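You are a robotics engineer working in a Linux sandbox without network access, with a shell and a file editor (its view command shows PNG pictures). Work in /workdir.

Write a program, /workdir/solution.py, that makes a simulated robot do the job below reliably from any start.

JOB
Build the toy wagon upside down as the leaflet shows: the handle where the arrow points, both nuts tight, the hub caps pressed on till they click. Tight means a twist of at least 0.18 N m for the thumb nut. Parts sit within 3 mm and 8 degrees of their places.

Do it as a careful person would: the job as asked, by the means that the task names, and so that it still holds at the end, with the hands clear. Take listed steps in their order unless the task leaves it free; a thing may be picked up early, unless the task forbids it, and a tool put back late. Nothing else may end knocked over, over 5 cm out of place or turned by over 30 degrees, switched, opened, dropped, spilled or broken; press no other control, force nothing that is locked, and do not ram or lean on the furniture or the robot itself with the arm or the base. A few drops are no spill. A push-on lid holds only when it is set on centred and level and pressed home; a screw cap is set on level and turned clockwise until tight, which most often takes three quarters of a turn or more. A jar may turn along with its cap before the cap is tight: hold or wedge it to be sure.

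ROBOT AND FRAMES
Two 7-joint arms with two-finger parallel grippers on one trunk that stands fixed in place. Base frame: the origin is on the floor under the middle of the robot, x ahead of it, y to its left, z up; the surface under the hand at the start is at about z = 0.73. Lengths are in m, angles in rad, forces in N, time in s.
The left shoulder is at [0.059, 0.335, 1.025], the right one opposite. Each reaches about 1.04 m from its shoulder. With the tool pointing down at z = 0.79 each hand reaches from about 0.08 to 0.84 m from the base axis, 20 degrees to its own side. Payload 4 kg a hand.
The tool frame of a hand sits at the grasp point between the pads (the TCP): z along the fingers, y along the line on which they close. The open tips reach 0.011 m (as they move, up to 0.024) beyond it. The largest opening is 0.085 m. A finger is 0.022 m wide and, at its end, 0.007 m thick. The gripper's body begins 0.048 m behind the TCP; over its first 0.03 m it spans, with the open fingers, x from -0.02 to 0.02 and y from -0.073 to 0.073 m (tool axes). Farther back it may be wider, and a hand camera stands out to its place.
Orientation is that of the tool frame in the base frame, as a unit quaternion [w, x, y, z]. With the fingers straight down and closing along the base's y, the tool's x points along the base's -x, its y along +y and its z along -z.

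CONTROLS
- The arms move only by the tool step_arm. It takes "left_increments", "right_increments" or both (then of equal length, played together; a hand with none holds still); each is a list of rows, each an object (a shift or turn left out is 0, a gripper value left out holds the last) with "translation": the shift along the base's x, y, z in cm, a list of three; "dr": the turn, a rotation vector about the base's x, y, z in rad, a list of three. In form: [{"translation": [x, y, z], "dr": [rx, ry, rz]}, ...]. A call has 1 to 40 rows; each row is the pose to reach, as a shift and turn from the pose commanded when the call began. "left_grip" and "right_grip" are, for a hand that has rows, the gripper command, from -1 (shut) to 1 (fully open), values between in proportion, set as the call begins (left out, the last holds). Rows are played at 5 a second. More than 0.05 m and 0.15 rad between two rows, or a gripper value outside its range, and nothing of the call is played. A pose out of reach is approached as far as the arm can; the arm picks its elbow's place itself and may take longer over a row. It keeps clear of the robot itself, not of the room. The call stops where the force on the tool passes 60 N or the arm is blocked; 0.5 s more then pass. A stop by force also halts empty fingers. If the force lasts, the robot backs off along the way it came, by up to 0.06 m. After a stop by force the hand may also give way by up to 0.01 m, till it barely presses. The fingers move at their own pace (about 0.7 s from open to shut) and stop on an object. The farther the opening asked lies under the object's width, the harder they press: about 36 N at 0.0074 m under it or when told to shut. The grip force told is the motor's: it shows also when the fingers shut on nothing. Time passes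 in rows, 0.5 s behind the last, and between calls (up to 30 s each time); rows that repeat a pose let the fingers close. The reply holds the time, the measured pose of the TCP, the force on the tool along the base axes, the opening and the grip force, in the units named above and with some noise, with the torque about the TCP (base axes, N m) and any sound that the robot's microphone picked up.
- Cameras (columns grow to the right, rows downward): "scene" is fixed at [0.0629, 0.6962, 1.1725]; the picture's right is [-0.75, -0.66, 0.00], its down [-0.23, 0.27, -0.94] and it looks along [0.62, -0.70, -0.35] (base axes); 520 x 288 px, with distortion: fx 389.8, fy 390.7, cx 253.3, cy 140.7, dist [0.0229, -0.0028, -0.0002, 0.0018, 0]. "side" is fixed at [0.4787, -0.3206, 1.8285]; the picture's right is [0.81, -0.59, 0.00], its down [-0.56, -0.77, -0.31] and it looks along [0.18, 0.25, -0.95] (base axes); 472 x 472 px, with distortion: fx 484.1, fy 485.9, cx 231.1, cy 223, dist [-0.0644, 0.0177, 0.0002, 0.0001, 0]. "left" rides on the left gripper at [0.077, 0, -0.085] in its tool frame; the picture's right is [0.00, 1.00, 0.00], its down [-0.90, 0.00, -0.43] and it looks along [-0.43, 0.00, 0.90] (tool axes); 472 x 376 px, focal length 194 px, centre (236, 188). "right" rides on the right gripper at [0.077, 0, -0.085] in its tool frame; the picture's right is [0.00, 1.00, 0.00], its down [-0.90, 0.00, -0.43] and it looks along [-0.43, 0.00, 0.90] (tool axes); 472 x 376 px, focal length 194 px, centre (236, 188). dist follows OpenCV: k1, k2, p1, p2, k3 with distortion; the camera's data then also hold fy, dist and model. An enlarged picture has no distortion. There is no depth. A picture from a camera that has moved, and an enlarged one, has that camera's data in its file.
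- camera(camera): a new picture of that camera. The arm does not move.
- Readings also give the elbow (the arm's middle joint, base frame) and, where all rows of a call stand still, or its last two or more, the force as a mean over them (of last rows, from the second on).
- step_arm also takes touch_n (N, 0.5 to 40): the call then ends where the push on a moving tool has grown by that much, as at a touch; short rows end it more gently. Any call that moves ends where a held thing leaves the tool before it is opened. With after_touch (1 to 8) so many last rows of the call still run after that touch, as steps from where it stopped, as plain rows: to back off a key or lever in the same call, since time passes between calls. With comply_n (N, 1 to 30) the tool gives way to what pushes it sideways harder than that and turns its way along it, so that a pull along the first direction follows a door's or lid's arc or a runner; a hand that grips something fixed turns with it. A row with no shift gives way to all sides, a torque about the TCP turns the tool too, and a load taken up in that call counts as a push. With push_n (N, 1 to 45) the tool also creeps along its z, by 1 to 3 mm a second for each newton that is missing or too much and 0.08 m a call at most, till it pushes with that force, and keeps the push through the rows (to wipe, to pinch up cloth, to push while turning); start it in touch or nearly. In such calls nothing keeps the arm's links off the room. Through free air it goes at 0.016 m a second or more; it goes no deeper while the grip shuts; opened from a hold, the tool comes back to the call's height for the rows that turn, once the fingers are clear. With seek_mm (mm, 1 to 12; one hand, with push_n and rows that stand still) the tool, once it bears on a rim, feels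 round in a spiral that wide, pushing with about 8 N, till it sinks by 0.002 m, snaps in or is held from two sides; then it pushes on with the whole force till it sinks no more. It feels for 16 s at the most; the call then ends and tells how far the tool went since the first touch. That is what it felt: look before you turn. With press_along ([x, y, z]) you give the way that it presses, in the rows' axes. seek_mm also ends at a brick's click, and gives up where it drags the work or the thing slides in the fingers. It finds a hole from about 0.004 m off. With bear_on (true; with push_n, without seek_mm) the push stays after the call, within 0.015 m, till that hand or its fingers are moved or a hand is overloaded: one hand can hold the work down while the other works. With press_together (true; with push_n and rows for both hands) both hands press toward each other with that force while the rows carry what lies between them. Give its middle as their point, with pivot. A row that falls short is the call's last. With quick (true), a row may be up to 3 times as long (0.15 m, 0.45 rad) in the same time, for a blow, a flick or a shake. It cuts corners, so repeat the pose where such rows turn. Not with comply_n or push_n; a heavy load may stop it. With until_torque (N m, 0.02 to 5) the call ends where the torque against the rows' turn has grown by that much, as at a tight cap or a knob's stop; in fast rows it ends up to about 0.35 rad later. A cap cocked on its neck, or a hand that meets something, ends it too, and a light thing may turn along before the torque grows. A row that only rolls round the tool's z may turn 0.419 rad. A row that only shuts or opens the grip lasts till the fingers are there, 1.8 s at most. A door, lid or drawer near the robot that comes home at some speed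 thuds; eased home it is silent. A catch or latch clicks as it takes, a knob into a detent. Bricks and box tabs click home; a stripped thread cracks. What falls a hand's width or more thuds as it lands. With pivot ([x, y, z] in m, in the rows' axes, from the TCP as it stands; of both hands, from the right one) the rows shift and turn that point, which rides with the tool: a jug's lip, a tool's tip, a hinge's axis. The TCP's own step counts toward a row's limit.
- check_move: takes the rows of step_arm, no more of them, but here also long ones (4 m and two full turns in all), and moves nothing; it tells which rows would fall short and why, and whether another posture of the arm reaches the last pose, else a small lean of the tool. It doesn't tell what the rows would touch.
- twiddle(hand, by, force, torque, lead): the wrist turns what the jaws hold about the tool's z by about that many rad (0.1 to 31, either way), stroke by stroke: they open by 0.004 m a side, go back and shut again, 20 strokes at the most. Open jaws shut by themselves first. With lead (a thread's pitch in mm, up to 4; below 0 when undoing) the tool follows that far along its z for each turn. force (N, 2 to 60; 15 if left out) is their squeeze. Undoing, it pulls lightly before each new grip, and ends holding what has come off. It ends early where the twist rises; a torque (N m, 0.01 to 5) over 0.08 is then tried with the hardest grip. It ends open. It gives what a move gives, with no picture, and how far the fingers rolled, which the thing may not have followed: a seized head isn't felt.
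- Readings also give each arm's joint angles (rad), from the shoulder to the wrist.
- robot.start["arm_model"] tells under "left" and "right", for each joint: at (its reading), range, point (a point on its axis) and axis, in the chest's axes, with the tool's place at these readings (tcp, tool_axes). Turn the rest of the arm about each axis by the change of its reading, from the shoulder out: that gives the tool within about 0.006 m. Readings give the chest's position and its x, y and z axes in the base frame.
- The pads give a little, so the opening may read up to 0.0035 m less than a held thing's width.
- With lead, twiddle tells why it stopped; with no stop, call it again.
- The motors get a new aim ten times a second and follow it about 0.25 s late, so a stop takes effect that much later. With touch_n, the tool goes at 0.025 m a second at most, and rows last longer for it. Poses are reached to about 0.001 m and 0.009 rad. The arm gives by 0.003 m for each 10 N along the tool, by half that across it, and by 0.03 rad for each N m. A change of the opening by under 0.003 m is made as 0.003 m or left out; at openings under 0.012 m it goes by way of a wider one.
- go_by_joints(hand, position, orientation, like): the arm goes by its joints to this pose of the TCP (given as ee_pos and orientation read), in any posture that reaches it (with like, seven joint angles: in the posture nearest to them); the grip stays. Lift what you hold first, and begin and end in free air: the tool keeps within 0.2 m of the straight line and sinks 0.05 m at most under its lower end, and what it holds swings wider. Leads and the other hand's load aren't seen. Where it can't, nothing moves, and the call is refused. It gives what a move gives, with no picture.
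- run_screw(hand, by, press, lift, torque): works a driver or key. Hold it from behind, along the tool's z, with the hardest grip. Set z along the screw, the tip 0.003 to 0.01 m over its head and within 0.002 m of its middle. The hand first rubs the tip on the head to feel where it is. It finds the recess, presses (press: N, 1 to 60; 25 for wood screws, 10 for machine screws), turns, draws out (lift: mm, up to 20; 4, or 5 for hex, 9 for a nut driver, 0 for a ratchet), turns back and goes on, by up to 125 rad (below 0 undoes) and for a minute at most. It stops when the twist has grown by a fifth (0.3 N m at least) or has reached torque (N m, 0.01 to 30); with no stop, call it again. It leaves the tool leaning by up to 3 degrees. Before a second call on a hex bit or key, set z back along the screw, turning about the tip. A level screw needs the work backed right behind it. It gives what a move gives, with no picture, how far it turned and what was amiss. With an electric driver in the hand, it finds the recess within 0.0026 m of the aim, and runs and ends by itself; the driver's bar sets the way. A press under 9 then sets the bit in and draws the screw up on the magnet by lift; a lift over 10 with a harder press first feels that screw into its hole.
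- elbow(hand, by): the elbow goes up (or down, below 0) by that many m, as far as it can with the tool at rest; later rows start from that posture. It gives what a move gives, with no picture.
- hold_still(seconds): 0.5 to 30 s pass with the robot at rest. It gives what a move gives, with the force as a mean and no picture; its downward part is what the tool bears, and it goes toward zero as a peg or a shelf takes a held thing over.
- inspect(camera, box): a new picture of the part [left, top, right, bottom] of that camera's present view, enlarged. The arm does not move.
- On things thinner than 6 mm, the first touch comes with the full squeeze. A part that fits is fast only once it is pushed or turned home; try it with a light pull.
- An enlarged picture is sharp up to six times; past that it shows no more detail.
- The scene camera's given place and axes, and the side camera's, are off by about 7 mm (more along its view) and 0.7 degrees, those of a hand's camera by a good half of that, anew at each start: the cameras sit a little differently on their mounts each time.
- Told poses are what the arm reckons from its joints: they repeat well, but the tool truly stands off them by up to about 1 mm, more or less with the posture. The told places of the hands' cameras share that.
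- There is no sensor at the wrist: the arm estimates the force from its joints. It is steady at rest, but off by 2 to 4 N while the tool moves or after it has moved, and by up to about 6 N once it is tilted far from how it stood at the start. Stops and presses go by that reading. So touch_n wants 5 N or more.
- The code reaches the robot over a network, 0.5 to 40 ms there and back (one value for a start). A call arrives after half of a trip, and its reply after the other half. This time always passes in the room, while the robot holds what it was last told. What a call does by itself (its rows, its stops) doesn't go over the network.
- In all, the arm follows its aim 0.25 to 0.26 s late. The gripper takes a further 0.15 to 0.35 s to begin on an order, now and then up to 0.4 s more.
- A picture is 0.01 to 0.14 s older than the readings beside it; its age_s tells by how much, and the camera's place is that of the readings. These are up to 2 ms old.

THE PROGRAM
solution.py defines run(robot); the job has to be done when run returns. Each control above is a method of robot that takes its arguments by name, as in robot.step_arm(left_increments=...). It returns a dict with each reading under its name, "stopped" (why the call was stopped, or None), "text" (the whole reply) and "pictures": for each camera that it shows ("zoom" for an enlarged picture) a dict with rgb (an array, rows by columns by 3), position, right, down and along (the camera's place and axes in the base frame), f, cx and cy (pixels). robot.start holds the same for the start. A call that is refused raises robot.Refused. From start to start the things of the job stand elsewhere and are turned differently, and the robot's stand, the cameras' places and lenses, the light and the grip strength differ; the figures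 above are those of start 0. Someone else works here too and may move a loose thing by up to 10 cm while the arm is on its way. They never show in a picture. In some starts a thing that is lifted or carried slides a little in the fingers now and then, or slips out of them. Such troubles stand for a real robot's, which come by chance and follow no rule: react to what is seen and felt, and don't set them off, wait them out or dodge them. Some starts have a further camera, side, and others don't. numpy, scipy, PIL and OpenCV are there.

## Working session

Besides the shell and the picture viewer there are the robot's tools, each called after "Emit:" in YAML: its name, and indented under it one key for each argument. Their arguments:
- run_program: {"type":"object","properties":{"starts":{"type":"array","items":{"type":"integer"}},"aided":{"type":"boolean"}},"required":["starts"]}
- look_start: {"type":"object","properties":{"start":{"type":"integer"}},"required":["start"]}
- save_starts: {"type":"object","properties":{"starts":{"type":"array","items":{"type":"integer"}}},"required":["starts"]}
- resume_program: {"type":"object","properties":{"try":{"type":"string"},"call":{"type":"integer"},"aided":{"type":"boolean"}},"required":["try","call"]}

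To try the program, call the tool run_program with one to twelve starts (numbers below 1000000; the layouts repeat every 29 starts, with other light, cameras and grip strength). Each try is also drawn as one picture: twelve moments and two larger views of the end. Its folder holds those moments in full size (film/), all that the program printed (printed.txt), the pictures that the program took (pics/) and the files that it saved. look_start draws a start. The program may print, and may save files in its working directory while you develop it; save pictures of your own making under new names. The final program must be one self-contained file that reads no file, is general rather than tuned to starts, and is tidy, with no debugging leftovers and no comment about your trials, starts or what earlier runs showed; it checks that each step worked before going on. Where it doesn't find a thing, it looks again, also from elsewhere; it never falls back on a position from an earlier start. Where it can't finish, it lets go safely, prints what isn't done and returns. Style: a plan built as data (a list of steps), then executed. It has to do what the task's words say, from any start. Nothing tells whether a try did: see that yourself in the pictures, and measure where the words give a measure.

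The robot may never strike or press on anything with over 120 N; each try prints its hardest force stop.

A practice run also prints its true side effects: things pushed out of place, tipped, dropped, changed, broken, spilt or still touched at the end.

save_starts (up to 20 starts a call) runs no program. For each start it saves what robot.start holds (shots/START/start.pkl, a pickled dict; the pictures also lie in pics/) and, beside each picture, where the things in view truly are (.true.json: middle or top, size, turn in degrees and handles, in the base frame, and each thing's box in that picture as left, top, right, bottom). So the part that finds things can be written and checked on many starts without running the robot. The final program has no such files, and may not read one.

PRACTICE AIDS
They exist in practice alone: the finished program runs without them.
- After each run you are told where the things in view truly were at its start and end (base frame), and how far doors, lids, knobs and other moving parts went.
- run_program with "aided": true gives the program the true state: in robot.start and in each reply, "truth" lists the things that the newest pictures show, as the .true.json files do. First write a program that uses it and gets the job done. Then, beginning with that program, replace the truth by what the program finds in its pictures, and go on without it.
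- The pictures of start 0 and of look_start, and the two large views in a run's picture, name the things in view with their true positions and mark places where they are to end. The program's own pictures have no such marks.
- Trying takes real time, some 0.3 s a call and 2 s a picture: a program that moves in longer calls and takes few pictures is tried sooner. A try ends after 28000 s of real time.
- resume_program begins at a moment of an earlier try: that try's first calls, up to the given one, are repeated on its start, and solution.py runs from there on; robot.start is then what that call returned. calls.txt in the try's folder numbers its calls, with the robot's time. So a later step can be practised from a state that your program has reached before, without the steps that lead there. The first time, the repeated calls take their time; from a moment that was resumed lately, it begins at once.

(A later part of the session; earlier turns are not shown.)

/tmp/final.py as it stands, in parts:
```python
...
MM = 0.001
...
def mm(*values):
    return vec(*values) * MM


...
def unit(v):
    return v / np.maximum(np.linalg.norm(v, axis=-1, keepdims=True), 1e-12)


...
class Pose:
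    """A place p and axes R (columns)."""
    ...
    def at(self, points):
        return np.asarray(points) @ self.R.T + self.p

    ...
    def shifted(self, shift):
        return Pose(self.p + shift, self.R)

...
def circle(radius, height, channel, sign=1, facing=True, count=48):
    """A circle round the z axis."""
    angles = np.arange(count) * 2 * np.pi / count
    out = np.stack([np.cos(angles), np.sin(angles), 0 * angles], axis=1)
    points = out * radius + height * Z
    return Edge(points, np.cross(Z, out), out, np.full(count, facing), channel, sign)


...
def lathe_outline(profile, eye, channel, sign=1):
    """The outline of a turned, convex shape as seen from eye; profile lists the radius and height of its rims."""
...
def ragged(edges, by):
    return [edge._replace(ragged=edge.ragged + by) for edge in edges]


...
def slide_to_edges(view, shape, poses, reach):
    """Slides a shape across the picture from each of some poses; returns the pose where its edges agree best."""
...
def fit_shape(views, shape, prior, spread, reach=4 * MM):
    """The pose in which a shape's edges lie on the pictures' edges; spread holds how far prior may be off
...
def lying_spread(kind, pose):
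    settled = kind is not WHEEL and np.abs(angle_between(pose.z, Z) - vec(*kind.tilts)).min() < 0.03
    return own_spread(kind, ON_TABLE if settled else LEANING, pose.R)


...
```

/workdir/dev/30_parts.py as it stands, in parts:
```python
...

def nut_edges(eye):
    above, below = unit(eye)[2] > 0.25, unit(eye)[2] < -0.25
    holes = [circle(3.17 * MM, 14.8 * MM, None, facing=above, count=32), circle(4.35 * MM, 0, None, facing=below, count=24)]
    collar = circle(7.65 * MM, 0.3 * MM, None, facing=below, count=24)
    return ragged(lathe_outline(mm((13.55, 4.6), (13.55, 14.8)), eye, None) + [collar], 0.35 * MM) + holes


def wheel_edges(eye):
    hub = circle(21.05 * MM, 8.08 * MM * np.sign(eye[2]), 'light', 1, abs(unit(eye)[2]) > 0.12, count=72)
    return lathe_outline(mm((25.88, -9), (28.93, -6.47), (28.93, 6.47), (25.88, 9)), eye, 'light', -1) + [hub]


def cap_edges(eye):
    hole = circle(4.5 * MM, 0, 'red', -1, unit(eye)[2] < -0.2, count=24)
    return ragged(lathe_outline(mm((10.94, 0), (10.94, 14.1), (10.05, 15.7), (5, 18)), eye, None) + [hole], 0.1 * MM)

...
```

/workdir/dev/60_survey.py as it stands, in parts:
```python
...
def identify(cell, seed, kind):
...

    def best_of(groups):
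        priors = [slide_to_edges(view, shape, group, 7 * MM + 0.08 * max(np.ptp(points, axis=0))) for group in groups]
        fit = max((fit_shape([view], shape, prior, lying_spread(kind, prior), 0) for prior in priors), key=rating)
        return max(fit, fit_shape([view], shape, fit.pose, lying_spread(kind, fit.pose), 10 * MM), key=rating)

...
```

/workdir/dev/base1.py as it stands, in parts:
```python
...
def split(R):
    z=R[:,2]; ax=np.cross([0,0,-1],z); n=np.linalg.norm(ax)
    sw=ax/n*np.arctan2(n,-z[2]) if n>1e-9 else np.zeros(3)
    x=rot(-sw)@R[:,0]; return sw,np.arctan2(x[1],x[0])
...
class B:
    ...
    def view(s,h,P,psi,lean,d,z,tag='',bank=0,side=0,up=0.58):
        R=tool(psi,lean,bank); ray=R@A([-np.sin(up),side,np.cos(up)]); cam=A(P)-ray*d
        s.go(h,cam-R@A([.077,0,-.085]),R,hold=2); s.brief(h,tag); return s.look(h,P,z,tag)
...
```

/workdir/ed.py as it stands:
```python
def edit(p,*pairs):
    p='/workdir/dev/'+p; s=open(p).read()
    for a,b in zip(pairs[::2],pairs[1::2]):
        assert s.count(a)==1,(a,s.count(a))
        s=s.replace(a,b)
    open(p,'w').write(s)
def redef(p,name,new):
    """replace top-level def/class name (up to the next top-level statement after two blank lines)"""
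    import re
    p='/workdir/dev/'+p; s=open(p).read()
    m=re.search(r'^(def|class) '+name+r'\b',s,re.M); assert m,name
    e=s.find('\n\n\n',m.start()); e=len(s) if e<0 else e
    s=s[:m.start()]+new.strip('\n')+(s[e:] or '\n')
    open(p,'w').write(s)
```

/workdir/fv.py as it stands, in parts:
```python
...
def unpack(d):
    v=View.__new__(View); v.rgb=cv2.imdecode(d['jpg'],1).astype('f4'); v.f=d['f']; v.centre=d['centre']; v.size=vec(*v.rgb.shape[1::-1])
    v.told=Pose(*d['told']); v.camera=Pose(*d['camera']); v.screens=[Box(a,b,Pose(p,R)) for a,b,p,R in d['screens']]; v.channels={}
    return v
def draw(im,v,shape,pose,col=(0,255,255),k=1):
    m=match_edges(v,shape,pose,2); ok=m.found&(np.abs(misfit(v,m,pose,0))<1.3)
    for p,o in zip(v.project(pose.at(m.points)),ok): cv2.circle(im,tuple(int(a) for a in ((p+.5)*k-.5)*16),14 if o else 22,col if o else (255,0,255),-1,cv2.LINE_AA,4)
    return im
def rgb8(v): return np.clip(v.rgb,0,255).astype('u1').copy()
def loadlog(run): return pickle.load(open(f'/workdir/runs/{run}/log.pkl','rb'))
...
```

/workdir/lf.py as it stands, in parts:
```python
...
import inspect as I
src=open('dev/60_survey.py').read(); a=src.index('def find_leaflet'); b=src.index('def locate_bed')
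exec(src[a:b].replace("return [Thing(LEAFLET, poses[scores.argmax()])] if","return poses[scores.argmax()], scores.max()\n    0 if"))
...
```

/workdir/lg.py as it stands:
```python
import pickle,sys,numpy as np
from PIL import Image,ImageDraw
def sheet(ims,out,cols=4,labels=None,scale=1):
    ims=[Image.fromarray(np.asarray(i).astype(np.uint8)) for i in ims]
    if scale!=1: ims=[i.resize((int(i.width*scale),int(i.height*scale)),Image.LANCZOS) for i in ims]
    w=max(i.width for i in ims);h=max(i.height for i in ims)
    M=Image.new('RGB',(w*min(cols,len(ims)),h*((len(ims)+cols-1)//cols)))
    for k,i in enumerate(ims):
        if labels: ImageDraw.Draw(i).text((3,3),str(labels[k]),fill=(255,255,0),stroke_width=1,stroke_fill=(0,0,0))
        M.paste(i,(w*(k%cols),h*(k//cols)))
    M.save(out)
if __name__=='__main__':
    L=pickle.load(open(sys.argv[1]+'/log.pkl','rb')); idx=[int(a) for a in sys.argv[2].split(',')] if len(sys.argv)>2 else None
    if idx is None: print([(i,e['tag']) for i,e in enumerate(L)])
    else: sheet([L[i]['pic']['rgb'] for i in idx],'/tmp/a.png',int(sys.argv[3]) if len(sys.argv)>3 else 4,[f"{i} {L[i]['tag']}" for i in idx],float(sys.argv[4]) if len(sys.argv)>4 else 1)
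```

```bash
cd /workdir && for s in 148 151 152 153; do echo == $s; grep -n -E "TROUBLE|^pick|nut_edges|id[0-9]+ nut|ov[0-9]" runs/033_start$s/out.txt | awk -F: '$1>270' | sed 's/  */ /g' | cut -c1-210 | tail -42; done
```

```text
== 148
382: id72 nut NO r s 0.01 sup 0.59/76 at [845.4 16.5 744.1] tilt 1.57
387: ov36 x2 ids 6 bed [598.6 -20.3] 3.6 bias [0.2 1. 0.1] ODD nut [ 645.6 -255.3 743.8] err 4 tilt 90/90 TILTED nut [ 645.6 -255.3 743.8] 90
388:pick right nut [ 645.6 -247.8 743.8] [1.56, 1.07, -0.0] -> [ 650. -290. 730.] [1.22, -0.5, -0.0] score 1.93 [#392 cpu 143 real 1053]
391: fit53 pick nut_edges sup 0.69 n 96 at [ 645.7 -247.8 743.9] d [ 0.1 -0. 0.1] dr [ 0. -0. 0.3]
392: id74 nut ok r s 1.00 sup 0.93/112 at [ 645.5 -266.3 741.3] tilt 1.57
393: fit54 pick nut_edges sup 0.62 n 112 at [ 644.9 -265.9 741.3] d [-0.7 0.4 0. ] dr [ 0. -0. 0.7]
400: fit55 check_load nut_edges sup 0.59 n 68 at [ 650.7 -288.5 755.6] d [-0.2 0.3 0.2] dr [-0. -0. 0.]
401: fit56 check_load nut_edges sup 0.57 n 68 at [ 650.5 -289. 755.5] d [-0.3 -0.1 0.1] dr [-1.3 0.4 0. ]
407: ov40 x1 ids 3 bed [598.7 -20.4] 3.6 bias [0.2 1. 0. ] 
408:pick right nut [ 648. -292. 730.] [0.35, -0.0, 0.0] -> [668.5 -16. 815. ] [0.59, -0.0, -0.0] score 0.57 [#412 cpu 148 real 1098]
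411: fit57 pick nut_edges sup 0.64 n 96 at [ 650.9 -290.7 729.7] d [ 2.9 1.2 -0.2] dr [ 0. 0. -0.]
412: id78 nut ok r s 1.00 sup 1.00/113 at [ 648.7 -291.2 744.5] tilt 3.14
413: fit58 pick nut_edges sup 0.97 n 112 at [ 648.7 -291.3 744.6] d [-0. -0.1 0.1] dr [ 0. -0. -0.]
414:TROUBLE pick the nut lies otherwise than it seemed
419: ov42 x1 ids 2 bed [598.7 -20.3] 3.6 bias [0.2 0.9 0. ] TILTED nut [ 648.7 -291.2 737. ] 180
423:pick right nut [ 648.7 -291.2 744.5] [1.75, 1.05, -0.0] -> [ 646.3 -283.5 743.8] [2.09, -0.52, 0.0] score 1.90 [#425 cpu 153 real 1119]
426: fit59 pick nut_edges sup 0.97 n 113 at [ 649.3 -291.1 744.4] d [ 0.6 0.2 -0.1] dr [-0. -0. -0.]
433: fit60 check_load nut_edges sup 0.93 n 84 at [ 646.1 -283.6 768.9] d [ 0.1 -0.1 0.3] dr [-0. -0. 0.]
434: fit61 check_load nut_edges sup 0.99 n 84 at [ 646.1 -283.5 769. ] d [0.1 0. 0.3] dr [-0.8 -0.5 0. ]
440: ov44 x1 ids 3 bed [598.6 -20.2] 3.6 bias [0.2 0.8 0. ] TILTED nut [ 648.2 -291. 743.8] 90
441:pick right nut [ 644.4 -284.4 743.8] [-1.05, -0.52, 0.0] -> [ 680. -320. 730.] [1.57, 1.05, -0.0] score 1.76 [#443 cpu 158 real 1166]
444: fit62 pick nut_edges sup 0.93 n 96 at [ 645.1 -283.8 744. ] d [0.7 0.6 0.2] dr [-0. -0. -0.8]
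451: fit63 check_load nut_edges sup 1.00 n 69 at [ 680.2 -320.1 755.6] d [-0. -0.1 0.5] dr [ 0. 0. -0.]
452: fit64 check_load nut_edges sup 1.00 n 69 at [ 680.1 -320.1 756. ] d [-0. -0.2 0.9] dr [ 0.4 0. -0. ]
459: ov46 x1 ids 3 bed [598.7 -20.2] 3.6 bias [0.2 0.8 0.1] 
460:pick right nut [ 679.5 -320.1 730. ] [0.17, -0.0, 0.0] -> [668.6 -15.7 815. ] [0.59, -0.0, -0.0] score 0.30 [#462 cpu 162 real 1210]
463: fit65 pick nut_edges sup 1.00 n 96 at [ 679.1 -319.5 730.2] d [-0.4 0.6 0.2] dr [-0. 0. 0.]
471:TROUBLE line_up the nut slipped out of the fingers
476: ov48 x1 ids 3 bed [598.4 -20.1] 3.6 bias [0.5 0.8 0.1] 
480:pick right nut [ 676.9 -280.2 730. ] [0.35, -0.0, -0.0] -> [668.3 -15.7 815. ] [0.59, -0.0, -0.0] score 0.69 [#480 cpu 167 real 1241]
483: fit66 pick nut_edges sup 1.00 n 96 at [ 677.4 -279.9 730. ] d [0.5 0.3 0.1] dr [-0. 0. 0.]
489:TROUBLE INJECTED drop of nut at [ 676.9 -280. 778.7]
491:TROUBLE pick the nut slipped out of the fingers
496: ov50 x1 ids 3 bed [598.6 -20.3] 3.7 bias [0.3 0.9 0.1] 
497:TROUBLE LIES [((0.529, -0.024, 0.817), 0), ((0.678, -0.279, 0.737), 0)]
501:pick right nut [ 677.2 -279.4 730. ] [0.35, -0.0, 0.0] -> [668.5 -15.8 815. ] [0.59, -0.0, -0.0] score 0.70 [#498 cpu 172 real 1275]
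504: fit67 pick nut_edges sup 0.99 n 96 at [ 677. -279. 730.1] d [-0.2 0.4 0.1] dr [-0. 0. 0.]
512:TROUBLE INJECTED drop of nut at [ 671.8 -129.2 854.2]
514:TROUBLE line_up the nut slipped out of the fingers
519: ov52 x1 ids 5 bed [598.7 -20.4] 3.6 bias [0.1 1. 0.1] ODD nut [ 706.1 -266.3 737.6] err 0 tilt 180/140 TILTED nut [ 706.1 -266.3 737.6] 180
520:TROUBLE LIES [((0.529, -0.024, 0.817), 0), ((0.706, -0.266, 0.745), 140)]
523:TROUBLE GAVE UP front nut
== 151
383:TROUBLE pick the nut lies otherwise than it seemed
388: ov38 x1 ids 3 bed [599. -14.8] 0.4 bias [-0.2 0.3 0. ] TILTED nut [ 613.1 -202.6 737.5] 180 TILTED nut [ 619. -385.4 740. ] 90
392:pick right nut [ 613.1 -202.6 745. ] [1.57, 1.05, -0.0] -> [ 620. -192.5 743.8] [1.57, -0.52, 0.0] score 1.93 [#388 cpu 126 real 941]
395: fit54 pick nut_edges sup 0.98 n 112 at [ 612.5 -203.2 745. ] d [-0.5 -0.6 0. ] dr [-0. 0. -0.]
402: fit55 check_load nut_edges sup 0.95 n 82 at [ 620.2 -191.2 768.9] d [0. 0. 0.1] dr [-0.1 0. -0. ]
403: fit56 check_load nut_edges sup 0.94 n 82 at [ 620.2 -191.3 768.8] d [ 0. -0.1 0. ] dr [-0.9 0. -0.1]
409: ov40 x1 ids 3 bed [598.9 -14.9] 0.4 bias [-0. 0.4 0. ] ODD nut [ 619. -385.4 740. ] err 6 tilt 90/90 TILTED nut [ 619. -385.4 740. ] 90 TILTED nut [ 623.9 -201.1 743.8] 90
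410:pick right nut [ 623.9 -193.6 743.8] [1.57, 1.07, -0.0] -> [ 620. -170. 730.] [-0.87, -0.5, -0.0] score 1.90 [#406 cpu 132 real 995]
413: fit57 pick nut_edges sup 0.95 n 96 at [ 623.5 -194. 743.8] d [-0.4 -0.4 -0. ] dr [ 0. 0. -0.2]
420: fit58 check_load nut_edges sup 0.97 n 68 at [ 620.6 -169.1 754.9] d [-0.5 0.4 -0.4] dr [ 0. -0. -0.]
421: fit59 check_load nut_edges sup 0.97 n 68 at [ 620.3 -168.7 754.7] d [-0.8 0.8 -0.5] dr [0.2 0. 0. ]
428: ov42 x1 ids 3 bed [598.9 -14.9] 0.3 bias [-0.1 0.4 0. ] ODD nut [ 619. -385.4 740. ] err 6 tilt 90/90 TILTED nut [ 619. -385.4 740. ] 90
429:pick right nut [ 619.6 -169.6 730. ] [0.52, -0.0, 0.0] -> [668.9 -14.5 815. ] [0.53, -0.0, -0.0] score 1.61 [#425 cpu 137 real 1048]
432: fit60 pick nut_edges sup 0.94 n 96 at [ 619. -170.1 730.1] d [-0.7 -0.5 0.1] dr [-0. 0. 0.]
441:TROUBLE INJECTED drop of nut at [669.1 -14.7 867.3]
443:TROUBLE line_up the nut slipped out of the fingers
448: ov44 x1 ids 3 bed [599. -14.8] 0.4 bias [-0.1 0.3 0. ] ODD nut [ 619. -385.4 740. ] err 6 tilt 90/90 TILTED nut [ 619. -385.4 740. ] 90
449:TROUBLE LIES [((0.617, -0.38, 0.743), 90), ((0.645, -0.093, 0.737), 0)]
453:pick right nut [ 618.3 -378. 740. ] [0.09, -0.07, -0.0] -> [ 620. -372.5 743.8] [-0.0, -0.25, -0.0] score 1.99 [#445 cpu 145 real 1091]
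456: fit61 pick nut_edges sup 1.00 n 56 at [ 618.4 -372.9 743.4] d [0.1 5. 3.4] dr [-0.6 -0.1 -4.6]
463: fit62 check_load nut_edges sup 0.95 n 56 at [ 620.1 -372.8 769.3] d [ 0.7 -0.3 0.8] dr [ 0. -0. 0.]
464: fit63 check_load nut_edges sup 0.94 n 33 at [ 619.7 -372.8 768.5] d [ 0.3 -0.3 0. ] dr [ 0.2 -0. -0. ]
470: id87 nut ok r s 0.52 sup 0.77/96 at [ 615.6 -375.6 730. ] tilt 0.00
471: ov46 x1 ids 3 bed [599.1 -14.6] 0.4 bias [-0.3 0.2 0. ] ODD nut [ 615.6 -375.6 737.5] err 3 tilt 0/90
472:pick right nut [ 615.6 -375.6 730. ] [0.17, 0.0, -0.0] -> [669.1 -14.2 815. ] [0.53, -0.0, -0.0] score -0.33 [#463 cpu 150 real 1145]
475: fit64 pick nut_edges sup 0.33 n 96 at [ 612.1 -375.6 730. ] d [-3.6 0. 0. ] dr [0. 0. 0.]
476: id88 nut ok r s 1.00 sup 0.85/59 at [ 617.9 -391.4 744.8] tilt 1.57
477:TROUBLE pick the nut lies otherwise than it seemed
482: ov48 x1 ids 2 bed [598.9 -14.8] 0.4 bias [-0.1 0.3 0. ] ODD nut [ 617.9 -383.9 744.8] err 5 tilt 90/90 TILTED nut [ 617.9 -383.9 744.8] 90
486:pick right nut [ 617.9 -391.4 744.8] [1.57, -0.52, 0.0] -> [ 680. -410. 730.] [1.4, 1.05, -0.0] score 1.76 [#475 cpu 158 real 1174]
489: fit65 pick nut_edges sup 0.75 n 96 at [ 617.1 -389.6 744.8] d [-0.8 1.8 0. ] dr [ 0. 0. -0.]
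490: id91 nut ok r s 1.00 sup 0.98/112 at [ 617.2 -374.8 740.7] tilt 1.57
491: fit66 pick nut_edges sup 0.75 n 112 at [ 617.1 -374.5 740.9] d [-0.1 0.3 0.2] dr [ 0. -0. -0.8]
498: fit67 check_load nut_edges sup 0.78 n 68 at [ 679.9 -408.9 754.4] d [ 0. 0.9 -0.2] dr [-0. 0. -0.]
499: fit68 check_load nut_edges sup 0.86 n 69 at [ 680. -409.2 753.3] d [ 0.2 0.7 -1.3] dr [-4.8 0.9 -0. ]
505: ov50 x1 ids 3 bed [598.9 -14.7] 0.4 bias [-0.1 0.3 0. ] 
506:pick right nut [ 678.8 -407.7 730. ] [-0.0, -0.0, 0.0] -> [668.9 -14.2 815. ] [0.53, -0.0, -0.0] score -0.61 [#495 cpu 164 real 1220]
509: fit69 pick nut_edges sup 0.49 n 97 at [ 681.4 -409.9 729.9] d [ 2.7 -2.1 -0.1] dr [ 0. -0. -0.]
510: id95 nut ok r s 1.00 sup 0.97/113 at [ 679.4 -409.8 744.5] tilt 3.14
511:TROUBLE pick the nut lies otherwise than it seemed
516: ov52 x1 ids 2 bed [599.1 -14.9] 0.3 bias [-0.3 0.4 0. ] TILTED nut [ 679.4 -409.8 737. ] 180
519:TROUBLE GAVE UP front nut
== 152
449: ov42 x1 ids 3 bed [596.3 -11.7] 0.6 bias [0.2 0.9 0.1] ODD nut [ 650.9 -344.8 743.8] err 4 tilt 90/90 TILTED nut [ 650.9 -344.8 743.8] 90
450:pick right nut [ 650.7 -337.3 743.8] [1.59, 1.07, 0.0] -> [ 650. -350. 730.] [1.05, -0.5, -0.0] score 1.93 [#453 cpu 185 real 1246]
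453: fit57 pick nut_edges sup 0.59 n 96 at [ 651.5 -338.2 743.9] d [ 0.8 -0.9 0.1] dr [-0. -0. -4.3]
454: id101 nut ok r s 1.00 sup 0.88/112 at [ 651.6 -355.9 741.2] tilt 1.57
455:TROUBLE pick the nut lies otherwise than it seemed
460: ov44 x1 ids 2 bed [596.1 -11.7] 0.6 bias [0.3 0.9 0.1] TILTED nut [ 651.6 -348.4 741.2] 90
464:pick right nut [ 651.6 -355.9 741.2] [0.01, -0.07, -0.0] -> [ 650. -357.5 743.8] [-0.0, -0.25, -0.0] score 1.99 [#465 cpu 190 real 1269]
467: fit58 pick nut_edges sup 0.98 n 56 at [ 650.5 -356.4 741.4] d [-1.1 -0.5 0.2] dr [0.3 0. 0.7]
474: fit59 check_load nut_edges sup 0.94 n 34 at [ 649.6 -356.8 767. ] d [-0.7 0.5 -0.6] dr [-0. 0. 0.]
475: fit60 check_load nut_edges sup 0.91 n 34 at [ 647.4 -356.8 765. ] d [-2.9 0.5 -2.6] dr [-0.2 0. 0. ]
481: ov46 x1 ids 3 bed [596.1 -11.7] 0.5 bias [0.3 0.9 0. ] ODD nut [ 649.3 -346.2 743.8] err 5 tilt 90/90 TILTED nut [ 649.3 -346.2 743.8] 90
482:pick right nut [ 649.3 -338.7 743.8] [1.57, 1.07, -0.0] -> [ 650. -350. 730.] [1.05, -0.5, -0.0] score 1.93 [#483 cpu 194 real 1308]
485: fit61 pick nut_edges sup 0.57 n 96 at [ 650.4 -339.2 743.9] d [ 1.1 -0.5 0.1] dr [-0. 0. 0.1]
486: id107 nut ok r s 1.00 sup 0.90/112 at [ 650.3 -357.3 740.9] tilt 1.57
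487:TROUBLE pick the nut lies otherwise than it seemed
497: ov48 x1 ids 8 bed [596.2 -11.7] 0.5 bias [0.2 0.9 0.1] TILTED nut [ 650.6 -349.8 740.9] 90
501:pick right nut [ 650.3 -357.3 740.9] [-0.03, -0.07, -0.0] -> [ 650. -357.5 743.8] [-0.0, -0.25, -0.0] score 1.99 [#501 cpu 201 real 1338]
504: fit62 pick nut_edges sup 0.96 n 56 at [ 649.1 -357.8 741.4] d [-1.3 -0.5 0.5] dr [ 0.2 -0. 1.5]
511: fit63 check_load nut_edges sup 0.94 n 34 at [ 649.5 -357.2 766.9] d [-0.6 0.4 -0.5] dr [-0. 0. 0.]
512: fit64 check_load nut_edges sup 0.91 n 34 at [ 646.3 -357.2 763.9] d [-3.8 0.4 -3.5] dr [-0.1 0. 0. ]
521: id122 nut NO r s 0.53 sup 0.74/113 at [ 649.8 -346.9 745. ] tilt 3.14
522: id123 nut NO r s 0.04 sup 0.63/70 at [846.2 12.7 744.1] tilt 1.57
523: id124 nut NO l s -0.02 sup 0.49/69 at [849.3 -39.9 744.1] tilt 1.57
528: ov50 x2 ids 10 bed [596.2 -11.6] 0.5 bias [0.2 0.8 0.1] TILTED nut [ 648.6 -350.3 743.8] 90
529:pick right nut [ 648.4 -357.8 743.8] [1.55, -0.52, -0.0] -> [ 710. -350. 730.] [1.4, 1.05, -0.0] score 1.78 [#532 cpu 209 real 1390]
532: fit65 pick nut_edges sup 0.99 n 96 at [ 648.8 -357.1 743.9] d [0.4 0.7 0.1] dr [ 0. -0. 1.1]
539: fit66 check_load nut_edges sup 1.00 n 68 at [ 709.4 -350.6 755.1] d [0.3 0.1 0.3] dr [0. 0. 0.]
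540: fit67 check_load nut_edges sup 1.00 n 68 at [ 709.4 -350.5 755.2] d [0.3 0.2 0.4] dr [ 0.8 -0. 0. ]
546: ov54 x1 ids 3 bed [596.3 -11.9] 0.5 bias [0.3 0.7 0. ] 
547:pick right nut [ 710.3 -349.4 730. ] [0.17, -0.0, -0.0] -> [666.3 -11.3 815. ] [0.53, -0.0, -0.0] score -0.06 [#550 cpu 213 real 1429]
550: fit68 pick nut_edges sup 1.00 n 96 at [ 710. -349.1 730. ] d [-0.3 0.2 0. ] dr [ 0. 0. -0.]
558:TROUBLE INJECTED drop of nut at [ 710. -349.2 818.5]
560:TROUBLE line_up the nut slipped out of the fingers
565: ov56 x1 ids 3 bed [596.3 -11.8] 0.6 bias [0.4 0.6 0. ] 
566:TROUBLE LIES [((0.527, -0.012, 0.817), 0), ((0.711, -0.349, 0.737), 0)]
570:pick right nut [ 710.3 -348.9 730. ] [0.17, -0.0, -0.0] -> [666.3 -11.1 815. ] [0.53, -0.0, -0.0] score -0.06 [#569 cpu 218 real 1462]
573: fit69 pick nut_edges sup 1.00 n 96 at [ 710.3 -348.8 730.1] d [0. 0.1 0.1] dr [ 0. 0. -0.]
582:TROUBLE INJECTED drop of nut at [636.7 -41. 898. ]
584:TROUBLE line_up the nut slipped out of the fingers
589: ov58 x1 ids 3 bed [596.3 -11.9] 0.5 bias [0.3 0.7 0. ] TILTED nut [ 594.9 -105.8 743.7] 90
590:TROUBLE LIES [((0.527, -0.012, 0.817), 0), ((0.595, -0.107, 0.743), 90)]
593:TROUBLE GAVE UP front nut
== 153
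406: fit56 check_load nut_edges sup 0.88 n 86 at [ 680.1 -370.4 768.6] d [-0.2 1.5 0.6] dr [-1.7 0. 0.3]
412: ov38 x1 ids 4 bed [597.1 -9.1] -4.4 bias [ 0.6 -0.2 0.1] ODD nut [ 680.5 -383.4 743.8] err 4 tilt 90/90 TILTED nut [ 680.5 -383.4 743.8] 90
413:pick right nut [ 680.5 -390.9 743.8] [1.58, -0.52, -0.0] -> [ 680. -410. 730.] [1.4, 1.05, -0.0] score 1.76 [#418 cpu 140 real 1107]
416: fit57 pick nut_edges sup 0.80 n 96 at [ 680.7 -390.9 743.8] d [ 0.2 -0. -0. ] dr [-0. -0. 0.5]
423: fit58 check_load nut_edges sup 0.79 n 68 at [ 679.2 -410.4 753.7] d [-0.1 0.8 -0.6] dr [-0. -0. -0.]
424: fit59 check_load nut_edges sup 0.82 n 68 at [ 679.2 -411. 753.6] d [-0.1 0.2 -0.7] dr [-4.5 1. -0. ]
430: ov40 x1 ids 3 bed [597.2 -9.1] -4.4 bias [ 0.5 -0.2 0.1] TILTED nut [ 679.1 -407.2 737.5] 180
431:pick right nut [ 679.1 -407.2 745. ] [1.4, 1.05, 0.0] -> [ 680. -372.5 743.8] [1.57, -0.52, 0.0] score 1.90 [#436 cpu 145 real 1150]
434: fit60 pick nut_edges sup 0.97 n 112 at [ 680.6 -408.3 745.2] d [ 1.5 -1.2 0.1] dr [-0. 0. 0.]
441: fit61 check_load nut_edges sup 0.99 n 85 at [ 680.1 -371.9 769.2] d [-0.2 0.7 0.4] dr [-0.1 -0. -0. ]
442: fit62 check_load nut_edges sup 0.93 n 85 at [ 680.1 -372. 769.1] d [-0.2 0.7 0.3] dr [-0.8 -0. -0. ]
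448: id85 nut NO r s 0.61 sup 0.79/96 at [ 683.1 -387.6 743.8] tilt 1.57
449: id86 nut NO r s 0.03 sup 0.45/77 at [835.7 -1.3 744. ] tilt 1.57
450: id87 nut NO l s -0.02 sup 0.60/77 at [837.9 -52.4 744. ] tilt 1.57
456: ov42 x2 ids 6 bed [597.2 -9. ] -4.4 bias [ 0.4 -0.2 0.1] TILTED nut [ 679.8 -378.4 743.8] 90
457:pick right nut [ 679.7 -370.9 743.8] [1.58, 1.07, -0.0] -> [ 680. -380. 730.] [1.57, -0.5, -0.0] score 1.90 [#464 cpu 152 real 1205]
460: fit63 pick nut_edges sup 0.97 n 96 at [ 681.2 -372.7 743.8] d [ 1.6 -1.8 -0. ] dr [ 0. 0. -0.9]
467: fit64 check_load nut_edges sup 1.00 n 70 at [ 680.2 -380. 755.8] d [-0.1 0.4 0.1] dr [-0. -0. 0.]
468: fit65 check_load nut_edges sup 1.00 n 70 at [ 680.3 -379.8 755.9] d [-0. 0.7 0.2] dr [ 0. -0.2 0. ]
474: ov46 x1 ids 4 bed [597.3 -9.2] -4.4 bias [ 0.6 -0.1 0.1] 
475:TROUBLE fit_part no hand can take the nut the right way
478: ov48 x1 ids 3 bed [597.3 -9.1] -4.4 bias [ 0.6 -0.1 0.1] 
482:pick right nut [ 679.7 -378.9 730. ] [0.17, 0.0, 0.0] -> [667.1 -14.4 815. ] [0.62, -0.0, -0.0] score -0.26 [#490 cpu 162 real 1263]
485: fit66 pick nut_edges sup 1.00 n 96 at [ 680.1 -379.1 730.1] d [ 0.4 -0.2 0.1] dr [0. 0. 0.]
494:TROUBLE INJECTED drop of nut at [667.3 -15.4 868.5]
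496:TROUBLE line_up the nut slipped out of the fingers
501: ov50 x1 ids 3 bed [597.2 -9.1] -4.3 bias [ 0.6 -0.1 0.1] TILTED nut [710.7 -90.4 737.5] 180
502:TROUBLE LIES [((0.528, -0.004, 0.817), 0), ((0.712, -0.091, 0.737), 180)]
518: ov52 x1 ids 2 bed [571. 50.3] -5.3 bias [ 0.7 -0.1 0. ] TILTED nut [710.7 -90.4 737.5] 180
519:pick right nut [710.7 -90.4 745. ] [2.79, -0.5, 0.0] -> [ 650. -387.5 743.8] [1.57, 1.07, -0.0] score 1.56 [#524 cpu 202 real 1373]
522: fit68 pick nut_edges sup 0.93 n 112 at [710.6 -91.2 745.1] d [-0.1 -0.7 0.1] dr [ 0. 0.1 -0. ]
531: fit69 check_load nut_edges sup 0.81 n 84 at [ 649.5 -386.5 768.6] d [-0.2 0.1 0.6] dr [0. 0. 0.]
532: fit70 check_load nut_edges sup 0.82 n 84 at [ 649.5 -386.7 768.9] d [-0.2 -0. 0.9] dr [0.3 0. 0. ]
538: ov54 x1 ids 4 bed [571. 50.3] -5.3 bias [ 0.6 -0.1 0.1] ODD nut [ 650. -373.7 743.8] err 5 tilt 90/90 TILTED nut [ 650. -373.7 743.8] 90
551: ov56 x1 ids 2 bed [596.8 -13.1] 0.7 bias [0.5 0. 0.1] ODD nut [ 650. -373.7 743.8] err 5 tilt 90/90 TILTED nut [ 650. -373.7 743.8] 90
552:pick right nut [ 650.1 -366.2 743.8] [1.55, 1.07, 0.0] -> [ 650. -380. 730.] [-1.05, -0.5, -0.0] score 1.92 [#559 cpu 212 real 1478]
555: fit72 pick nut_edges sup 0.64 n 96 at [ 651.4 -367.3 743.8] d [ 1.3 -1.1 0. ] dr [ 0. -0. 1.]
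556: id107 nut ok r s 1.00 sup 0.84/112 at [ 651.8 -385.3 740.4] tilt 1.57
557: fit73 pick nut_edges sup 0.66 n 112 at [ 651.7 -385.3 740.3] d [-0.1 0. -0.1] dr [ 0. -0. -0.]
558:TROUBLE pick the nut lies otherwise than it seemed
563: ov58 x1 ids 3 bed [596.9 -13.1] 0.7 bias [0.5 0. 0.1] TILTED nut [ 652.1 -377.8 740.4] 90
566:TROUBLE GAVE UP front nut
```

```bash
cd /workdir && cat iv.py fv.py; cat so.py | head -60
```

```text
"""iv.py RUN:kind:x:y[:n] ... : identify pictures near a place"""
exec(open('/workdir/fv.py').read().split("if __name__")[0])
ims=[];labs=[]
for a in sys.argv[1:]:
    run,kind,x,y,*n=a.split(':'); L=loadlog(run); k=globals()[kind.upper()]
    E=[(i,e) for i,e in enumerate(L['ids']) if e['kind']==kind and norm(Thing(k,Pose(*e['pose'])).middle[:2]-vec(float(x),float(y))/1000)<.03]
    seen=[]
    for i,e in E:
        c=e['view']['told'][0]
        if any(norm(c-s)<.02 for s in seen) or len(seen)>=int((n or [2])[0]): continue
        seen.append(c); v=unpack(e['view']); P=Pose(*e['pose']); ims.append(draw(rgb8(v),v,k.edges,P)); labs.append(f"{run[-3:]} id{i} {e['ok']} {e['support']:.2f} z{P.p[2]*1000:.0f}")
sheet(ims,'/tmp/a.png',4,labs,.85)
"""fv.py RUN idx,idx|a-b [cols] [scale]: sheet of fits -> /tmp/a.png"""
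import sys,glob,pickle
sys.path.insert(0,'/workdir')
exec(''.join(open(f).read() for f in sorted(glob.glob('/workdir/dev/[0-9][0-9]_*.py'))))
from lg import sheet
np.set_printoptions(precision=2,suppress=True,linewidth=200)
def unpack(d):
    v=View.__new__(View); v.rgb=cv2.imdecode(d['jpg'],1).astype('f4'); v.f=d['f']; v.centre=d['centre']; v.size=vec(*v.rgb.shape[1::-1])
    v.told=Pose(*d['told']); v.camera=Pose(*d['camera']); v.screens=[Box(a,b,Pose(p,R)) for a,b,p,R in d['screens']]; v.channels={}
    return v
def draw(im,v,shape,pose,col=(0,255,255),k=1):
    m=match_edges(v,shape,pose,2); ok=m.found&(np.abs(misfit(v,m,pose,0))<1.3)
    for p,o in zip(v.project(pose.at(m.points)),ok): cv2.circle(im,tuple(int(a) for a in ((p+.5)*k-.5)*16),14 if o else 22,col if o else (255,0,255),-1,cv2.LINE_AA,4)
    return im
def rgb8(v): return np.clip(v.rgb,0,255).astype('u1').copy()
def loadlog(run): return pickle.load(open(f'/workdir/runs/{run}/log.pkl','rb'))
def idxs(s): return [i for p in s.split(',') for i in (range(int(p.split('-')[0]),int(p.split('-')[1])+1) if '-' in p else [int(p)])]
if __name__=='__main__':
    F=loadlog(sys.argv[1])['fits']; I=[i for i in idxs(sys.argv[2]) if i<len(F)]; ims=[]
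    for i in I:
        v=unpack(F[i]['view']); ims.append(draw(rgb8(v),v,globals()[F[i]['shape']],Pose(*F[i]['pose'])))
    sheet(ims,'/tmp/a.png',int(sys.argv[3]) if len(sys.argv)>3 else 4,[f"{i} {F[i]['who']} {F[i]['support']:.2f}" for i in I],float(sys.argv[4]) if len(sys.argv)>4 else 1)
"""Offline survey on mosaics."""
exec(open('/workdir/fv.py').read().split("if __name__")[0])
H=open('/workdir/dev/harness.py').read(); exec(H[H.index('def truth_things'):H.index('def truth_survey')])
import copy,time,os
START=pickle.load(open('/workdir/shots/0/start.pkl','rb'))
class R:
    start=START
    def inspect(s,camera,box):
        e=s.entry[camera=='right']; l,t,r,b=box
        W,Hh=472,376; k=min(W/(r-l),Hh/(b-t)); w,h=int(round((r-l)*k)),int(round((b-t)*k))
        whole=unpack(e['view']); f0=194.0
        # the base camera: focal length from the tiles
        t0=unpack(e['tiles'][0][1]); k0=t0.size[1]/e.get('tile_h',96); f0=t0.f/k0; c0=(t0.centre+.5)/k0+e['tiles'][0][0]
        f=f0*k; c=(c0-(l,t))*k
        if (r-l)>300: v=whole; rgb=v.rgb; f=v.f; c=v.centre+.5
        else:
            gx,gy=np.meshgrid(np.arange(w,dtype='f4'),np.arange(h,dtype='f4')); rgb=None
            for v in [whole]+[unpack(x[1]) for x in e['tiles']]:
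                mx=((gx+.5-c[0])/f*v.f+v.centre[0]).astype('f4'); my=((gy+.5-c[1])/f*v.f+v.centre[1]).astype('f4')
                im=cv2.remap(v.rgb,mx,my,cv2.INTER_LINEAR,borderMode=cv2.BORDER_REPLICATE)
                if rgb is None: rgb=im
                else:
                    m=(mx>=-.5)&(my>=-.5)&(mx<=v.size[0]-.5)&(my<=v.size[1]-.5); rgb[m]=im[m]
        P=whole.told; s.n+=1
        return {'pictures':{'zoom':dict(rgb=rgb,f=f,cx=c[0],cy=c[1],position=P.p,right=P.x,down=P.y,along=P.z)}}
def mosaics():
    return [(os.path.basename(os.path.dirname(f)),k) for f in sorted(glob.glob('/workdir/runs/*/mosaic.pkl')) for k in range(len(pickle.load(open(f,'rb'))))]
def setup(run,k):
    r=R(); r.n=0; r.entry=pickle.load(open(f'/workdir/runs/{run}/mosaic.pkl','rb'))[k]; cell=Cell(r); cell.readings=dict(r.start); cell.park=lambda a:None
    for arm,s in zip(cell.arms,r.entry):
        q=Rotation.from_matrix(s['tool'][1]).as_quat(); cell.readings.update({arm.name+'_ee_pos':s['tool'][0],arm.name+'_orientation':[q[3],*q[:3]],arm.name+'_grip_width':s['opening']})
        arm.calibrated=True; arm.mount=s['mount']; arm.move=lambda *a:None
    cell.raw=list({(t['name'],tuple(t['centre'])):t for s in r.entry for t in s['truth']}.values())
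    cell.truth=truth_things(cell.raw)
    return cell
def report(cell):
    out=[]
    for t in cell.wagon()[:1]+cell.things:
        c=[o for o in cell.raw if o['name'].endswith(t.kind.name)]
        if c:
            mid=t.pose.at((t.kind.cloud.min(0)+t.kind.cloud.max(0))/2) if t.kind in (HANDLE,) else t.middle
            o=min(c,key=lambda o:norm(vec(*o['centre'])-mid)); tilt=np.degrees(angle_between(t.pose.z,Z))
            out.append('%s %.1f'%(t.kind.name,1000*norm((vec(*o['centre'])-mid)[:2]))+(' t%.0f/%.0f'%(tilt,o['tilt']) if abs(tilt-o['tilt'])>5 else ''))
        else: out.append(t.kind.name+str((t.pose.p[:2]*1000).round().astype(int)))
    return 'MISSING %s '%{l.kind.name:missing(cell,l) for l in LOOKS if missing(cell,l)}+' '.join(out)
def offline(run,k):
    cell=setup(run,k); globals()['LOOKOUTS']=[]
    t0=time.time(); survey(cell); print(run,k,'%.0fs'%(time.time()-t0),'pics',cell.robot.n,report(cell))
    return cell
LOG=[]
_fs=fit_shape; _id=identify
def fit_shape(views,shape,prior,*a):
    f=_fs(views,shape,prior,*a); LOG[-1]['fits'].append((views[0],shape,prior,f)) if LOG else 0; return f
def identify(cell,seed,kind):
    LOG.append(dict(kind=kind,seed=seed,fits=[])); r=LOG[-1]['thing']=_id(cell,seed,kind); return r
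def tile(e):
    v,shape,prior,f=next((x for x in e['fits'] if e['thing'] and x[3].pose is e['thing'].pose),None) or max(e['fits'],key=lambda x:x[3].merit)
    return draw(rgb8(v),v,shape,f.pose),'%s s%.2f %.2f/%d t%.1f'%('OK' if e['thing'] else 'no',e['seed'].strength,f.support,f.count,angle_between(f.pose.z,Z)),f.support
#MAIN
if __name__=='__main__':
```

```bash
cd /workdir && cat > nv.py <<'E'
"""nv.py run:f12 run:i74 ... -> /tmp/a.png (fits f / identifies i)"""
exec(open('/workdir/fv.py').read().split("if __name__")[0])
ims=[];labs=[];C={}
for a in sys.argv[1:]:
    run,i=a.split(':'); run='033_start'+run if len(run)==3 else run; L=C.get(run) or C.setdefault(run,loadlog(run)); e=L['fits' if i[0]=='f' else 'ids'][int(i[1:])]
    v=unpack(e['view']); P=Pose(*e['pose']); sh=globals()[e['shape']] if 'shape' in e else globals()[e['kind'].upper()].edges
    ims.append(draw(rgb8(v),v,sh,P)); labs.append(f"{run[-3:]} {i} {e['support']:.2f} z{P.p[2]*1000:.0f}")
sheet(ims,'/tmp/a.png',4,labs,.85)
E
python nv.py 148:i73 148:f53 148:i74 148:f62 152:f57 152:i101 152:f58 152:f65 151:i87 151:f65 151:i91 153:f57
```

```text
(no output)
```

View /tmp/a.png

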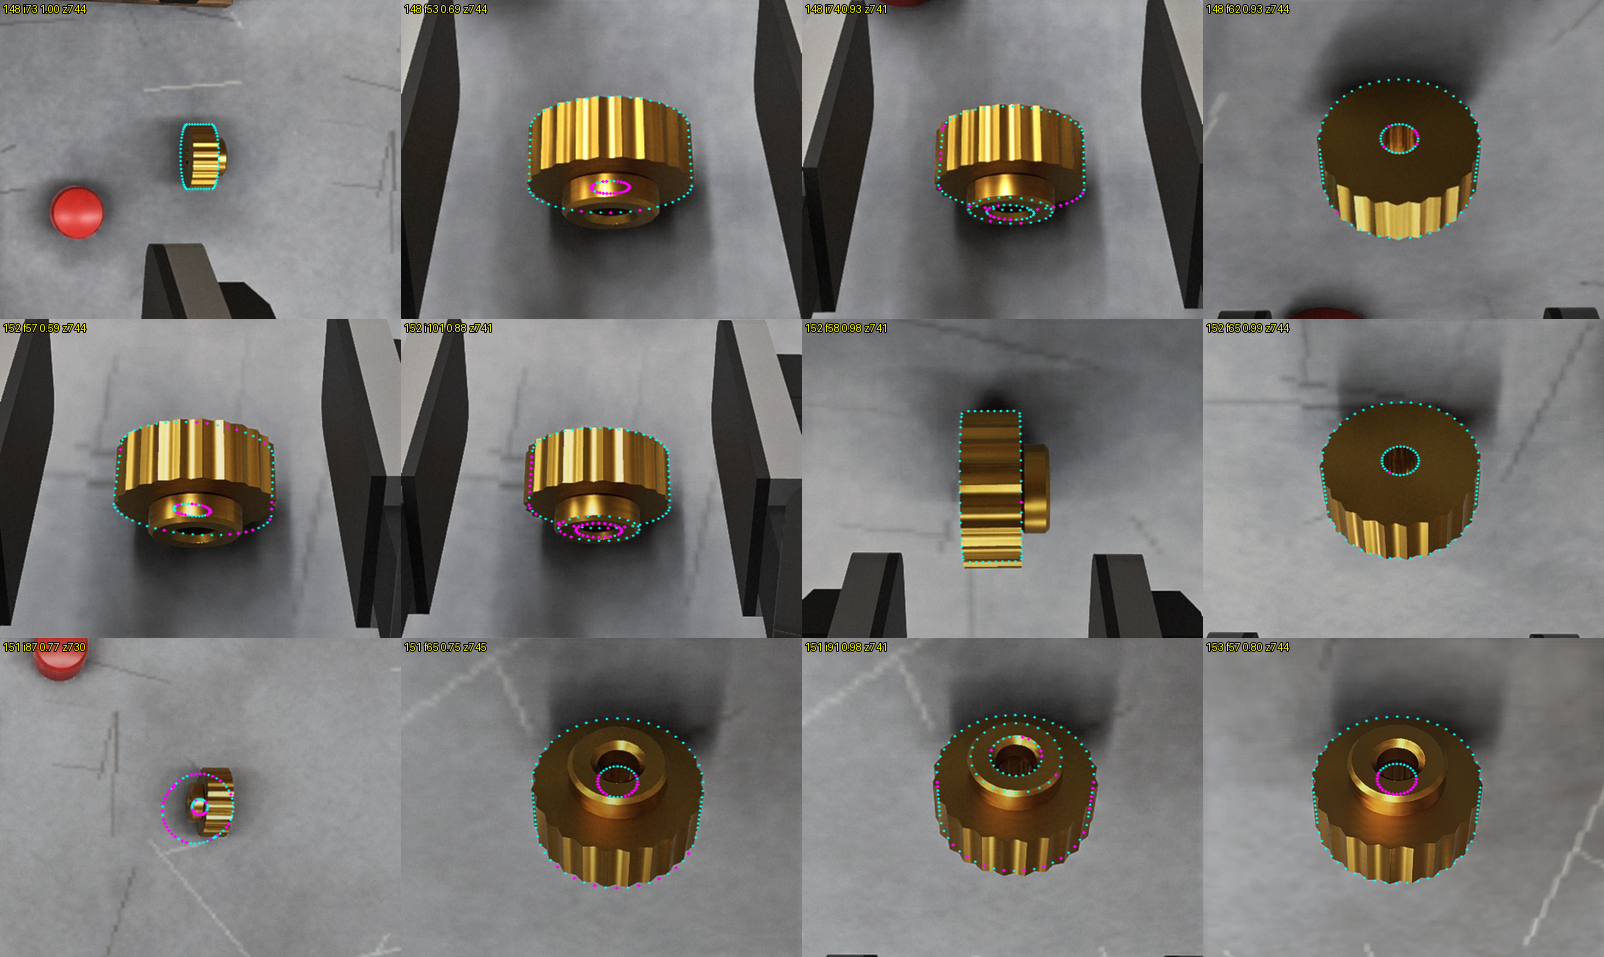

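```bash
cd /workdir && python - <<'E'
from ed import *
redef('30_parts.py','nut_edges','''
def nut_edges(eye):
    radius, underside = 13.55 * MM, 4.6 * MM
    above, below = unit(eye)[2] > 0.25, unit(eye)[2] < -0.25
    holes = [circle(3.17 * MM, 14.8 * MM, None, facing=above, count=32), circle(4.35 * MM, 0, None, facing=below, count=24)]

    def peeps_out(points):
        crossing = points + (eye - points) * (underside - points[:, 2:]) / np.maximum(eye[2] - points[:, 2:], MM)
        return np.hypot(*crossing.T[:2]) > radius + 2 * MM

    collar = [edge._replace(facing=edge.facing & peeps_out(edge.points))
              for edge in lathe_outline(mm((7.65, 0.3), (7.65, 3.5)), eye, None)]
    collar = [circle(7.65 * MM, 0.3 * MM, None, count=24)] if below else collar[:1] + collar[2:]
    return ragged(lathe_outline([(radius, underside), (radius, 14.8 * MM)], eye, None) + collar, 0.35 * MM) + holes
''')
edit('60_survey.py','''    def best_of(groups):
        priors = [slide_to_edges(view, shape, group, 7 * MM + 0.08 * max(np.ptp(points, axis=0))) for group in groups]
        fit = max((fit_shape([view], shape, prior, lying_spread(kind, prior), 0) for prior in priors), key=rating)
''','''    def slid(group):
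        pose = slide_to_edges(view, shape, group, 7 * MM + 0.08 * max(np.ptp(points, axis=0)))
        ray = pose.at(kind.middle) - view.camera.p
        return pose.shifted(ray * (group[0].p[2] - pose.p[2]) / ray[2])   # back onto its floor

    def best_of(groups):
        fit = max((fit_shape([view], shape, prior, lying_spread(kind, prior), 0) for prior in map(slid, groups)), key=rating)
''')
E
cat li.py
```

```text
"""li.py: identify again on stored pictures"""
exec(open('so.py').read().split("#MAIN")[0])
import re
def again(run,line,kind):
    L=loadlog(run); txt=open(f'runs/{run}/out.txt').read().split('\n'); n=int(re.search(r'ov(\d+)',next(l for l in txt[line-1:] if ' ov' in l)).group(1))
    S=L['surveys'][n:n+2]; T=[t for s in S for t in s['truth']]; look=next(l for l in LOOKS if l.kind is kind)
    t=max((t for t in T if t['name'].endswith(kind.name) and abs(t['centre'][2]-.7875)>.002),key=lambda t:t['tilt'])
    e=next(e for e in L['ids'] if e['call']>S[0]['call'] and e['kind']==kind.name and norm((Thing(kind,Pose(*e['pose'])).middle-t['centre'])[:2])<.05)
    k=int(e['view']['told'][0][1]<0)
    class Q:
        start=START
        def inspect(s,camera,box):
            v=unpack(S[k]['view'] if box[2]-box[0]>350 else e['view']); P=v.told
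            return {'pictures':{'zoom':dict(rgb=v.rgb,f=v.f,cx=v.centre[0]+.5,cy=v.centre[1]+.5,position=P.p,right=P.x,down=P.y,along=P.z)}}
    cell=Cell(Q()); cell.readings=dict(START); arm=cell.arms[k]; s=S[k]
    q=Rotation.from_matrix(s['tool'][1]).as_quat(); cell.readings.update({arm.name+'_ee_pos':s['tool'][0],arm.name+'_orientation':[q[3],*q[:3]],arm.name+'_grip_width':s['opening']}); arm.mount=s['mount']
    cell.bed=next(x.pose for x in truth_things(T) if x.kind is BED); cell.fitted=[PLAN[i] for i in s['fitted']]
    view,masks=overview(arm); arm.gain=np.ones(3); seed=min(seeds(arm,view,masks[look.colour],look),key=lambda s:norm(on_ray(s,t['centre'][2])-t['centre']))
    t0=time.time(); r=identify(cell,seed,kind); im,lab,_=tile(LOG[-1])
    print(run,lab,'%.0fs'%(time.time()-t0),'true',t['centre'],t['yaw'],t['tilt'],r and (r.pose.at((kind.cloud.min(0)+kind.cloud.max(0))/2).round(3).tolist(),round(np.degrees(r.pose.yaw)),round(np.degrees(angle_between(r.pose.z,Z)))),
       sorted([(round(f[3].merit),round(f[3].support,2),round(np.degrees(angle_between(f[3].pose.z,Z)))) for f in LOG[-1]['fits']])[::-1][:7])
    return im,run+' '+lab
C=[('027_start89',139,BEAM),('027_start90',131,BEAM),('027_start93',149,BEAM),('027_start95',147,BEAM),('027_start92',196,HANDLE),('027_start96',208,HANDLE),('027_start97',198,HANDLE),('027_start98',196,HANDLE),('027_start90',429,CAP)]
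O=[again(*c) for c in C]; sheet([o[0] for o in O],'/tmp/a.png',3,[o[1] for o in O],1.1)
```

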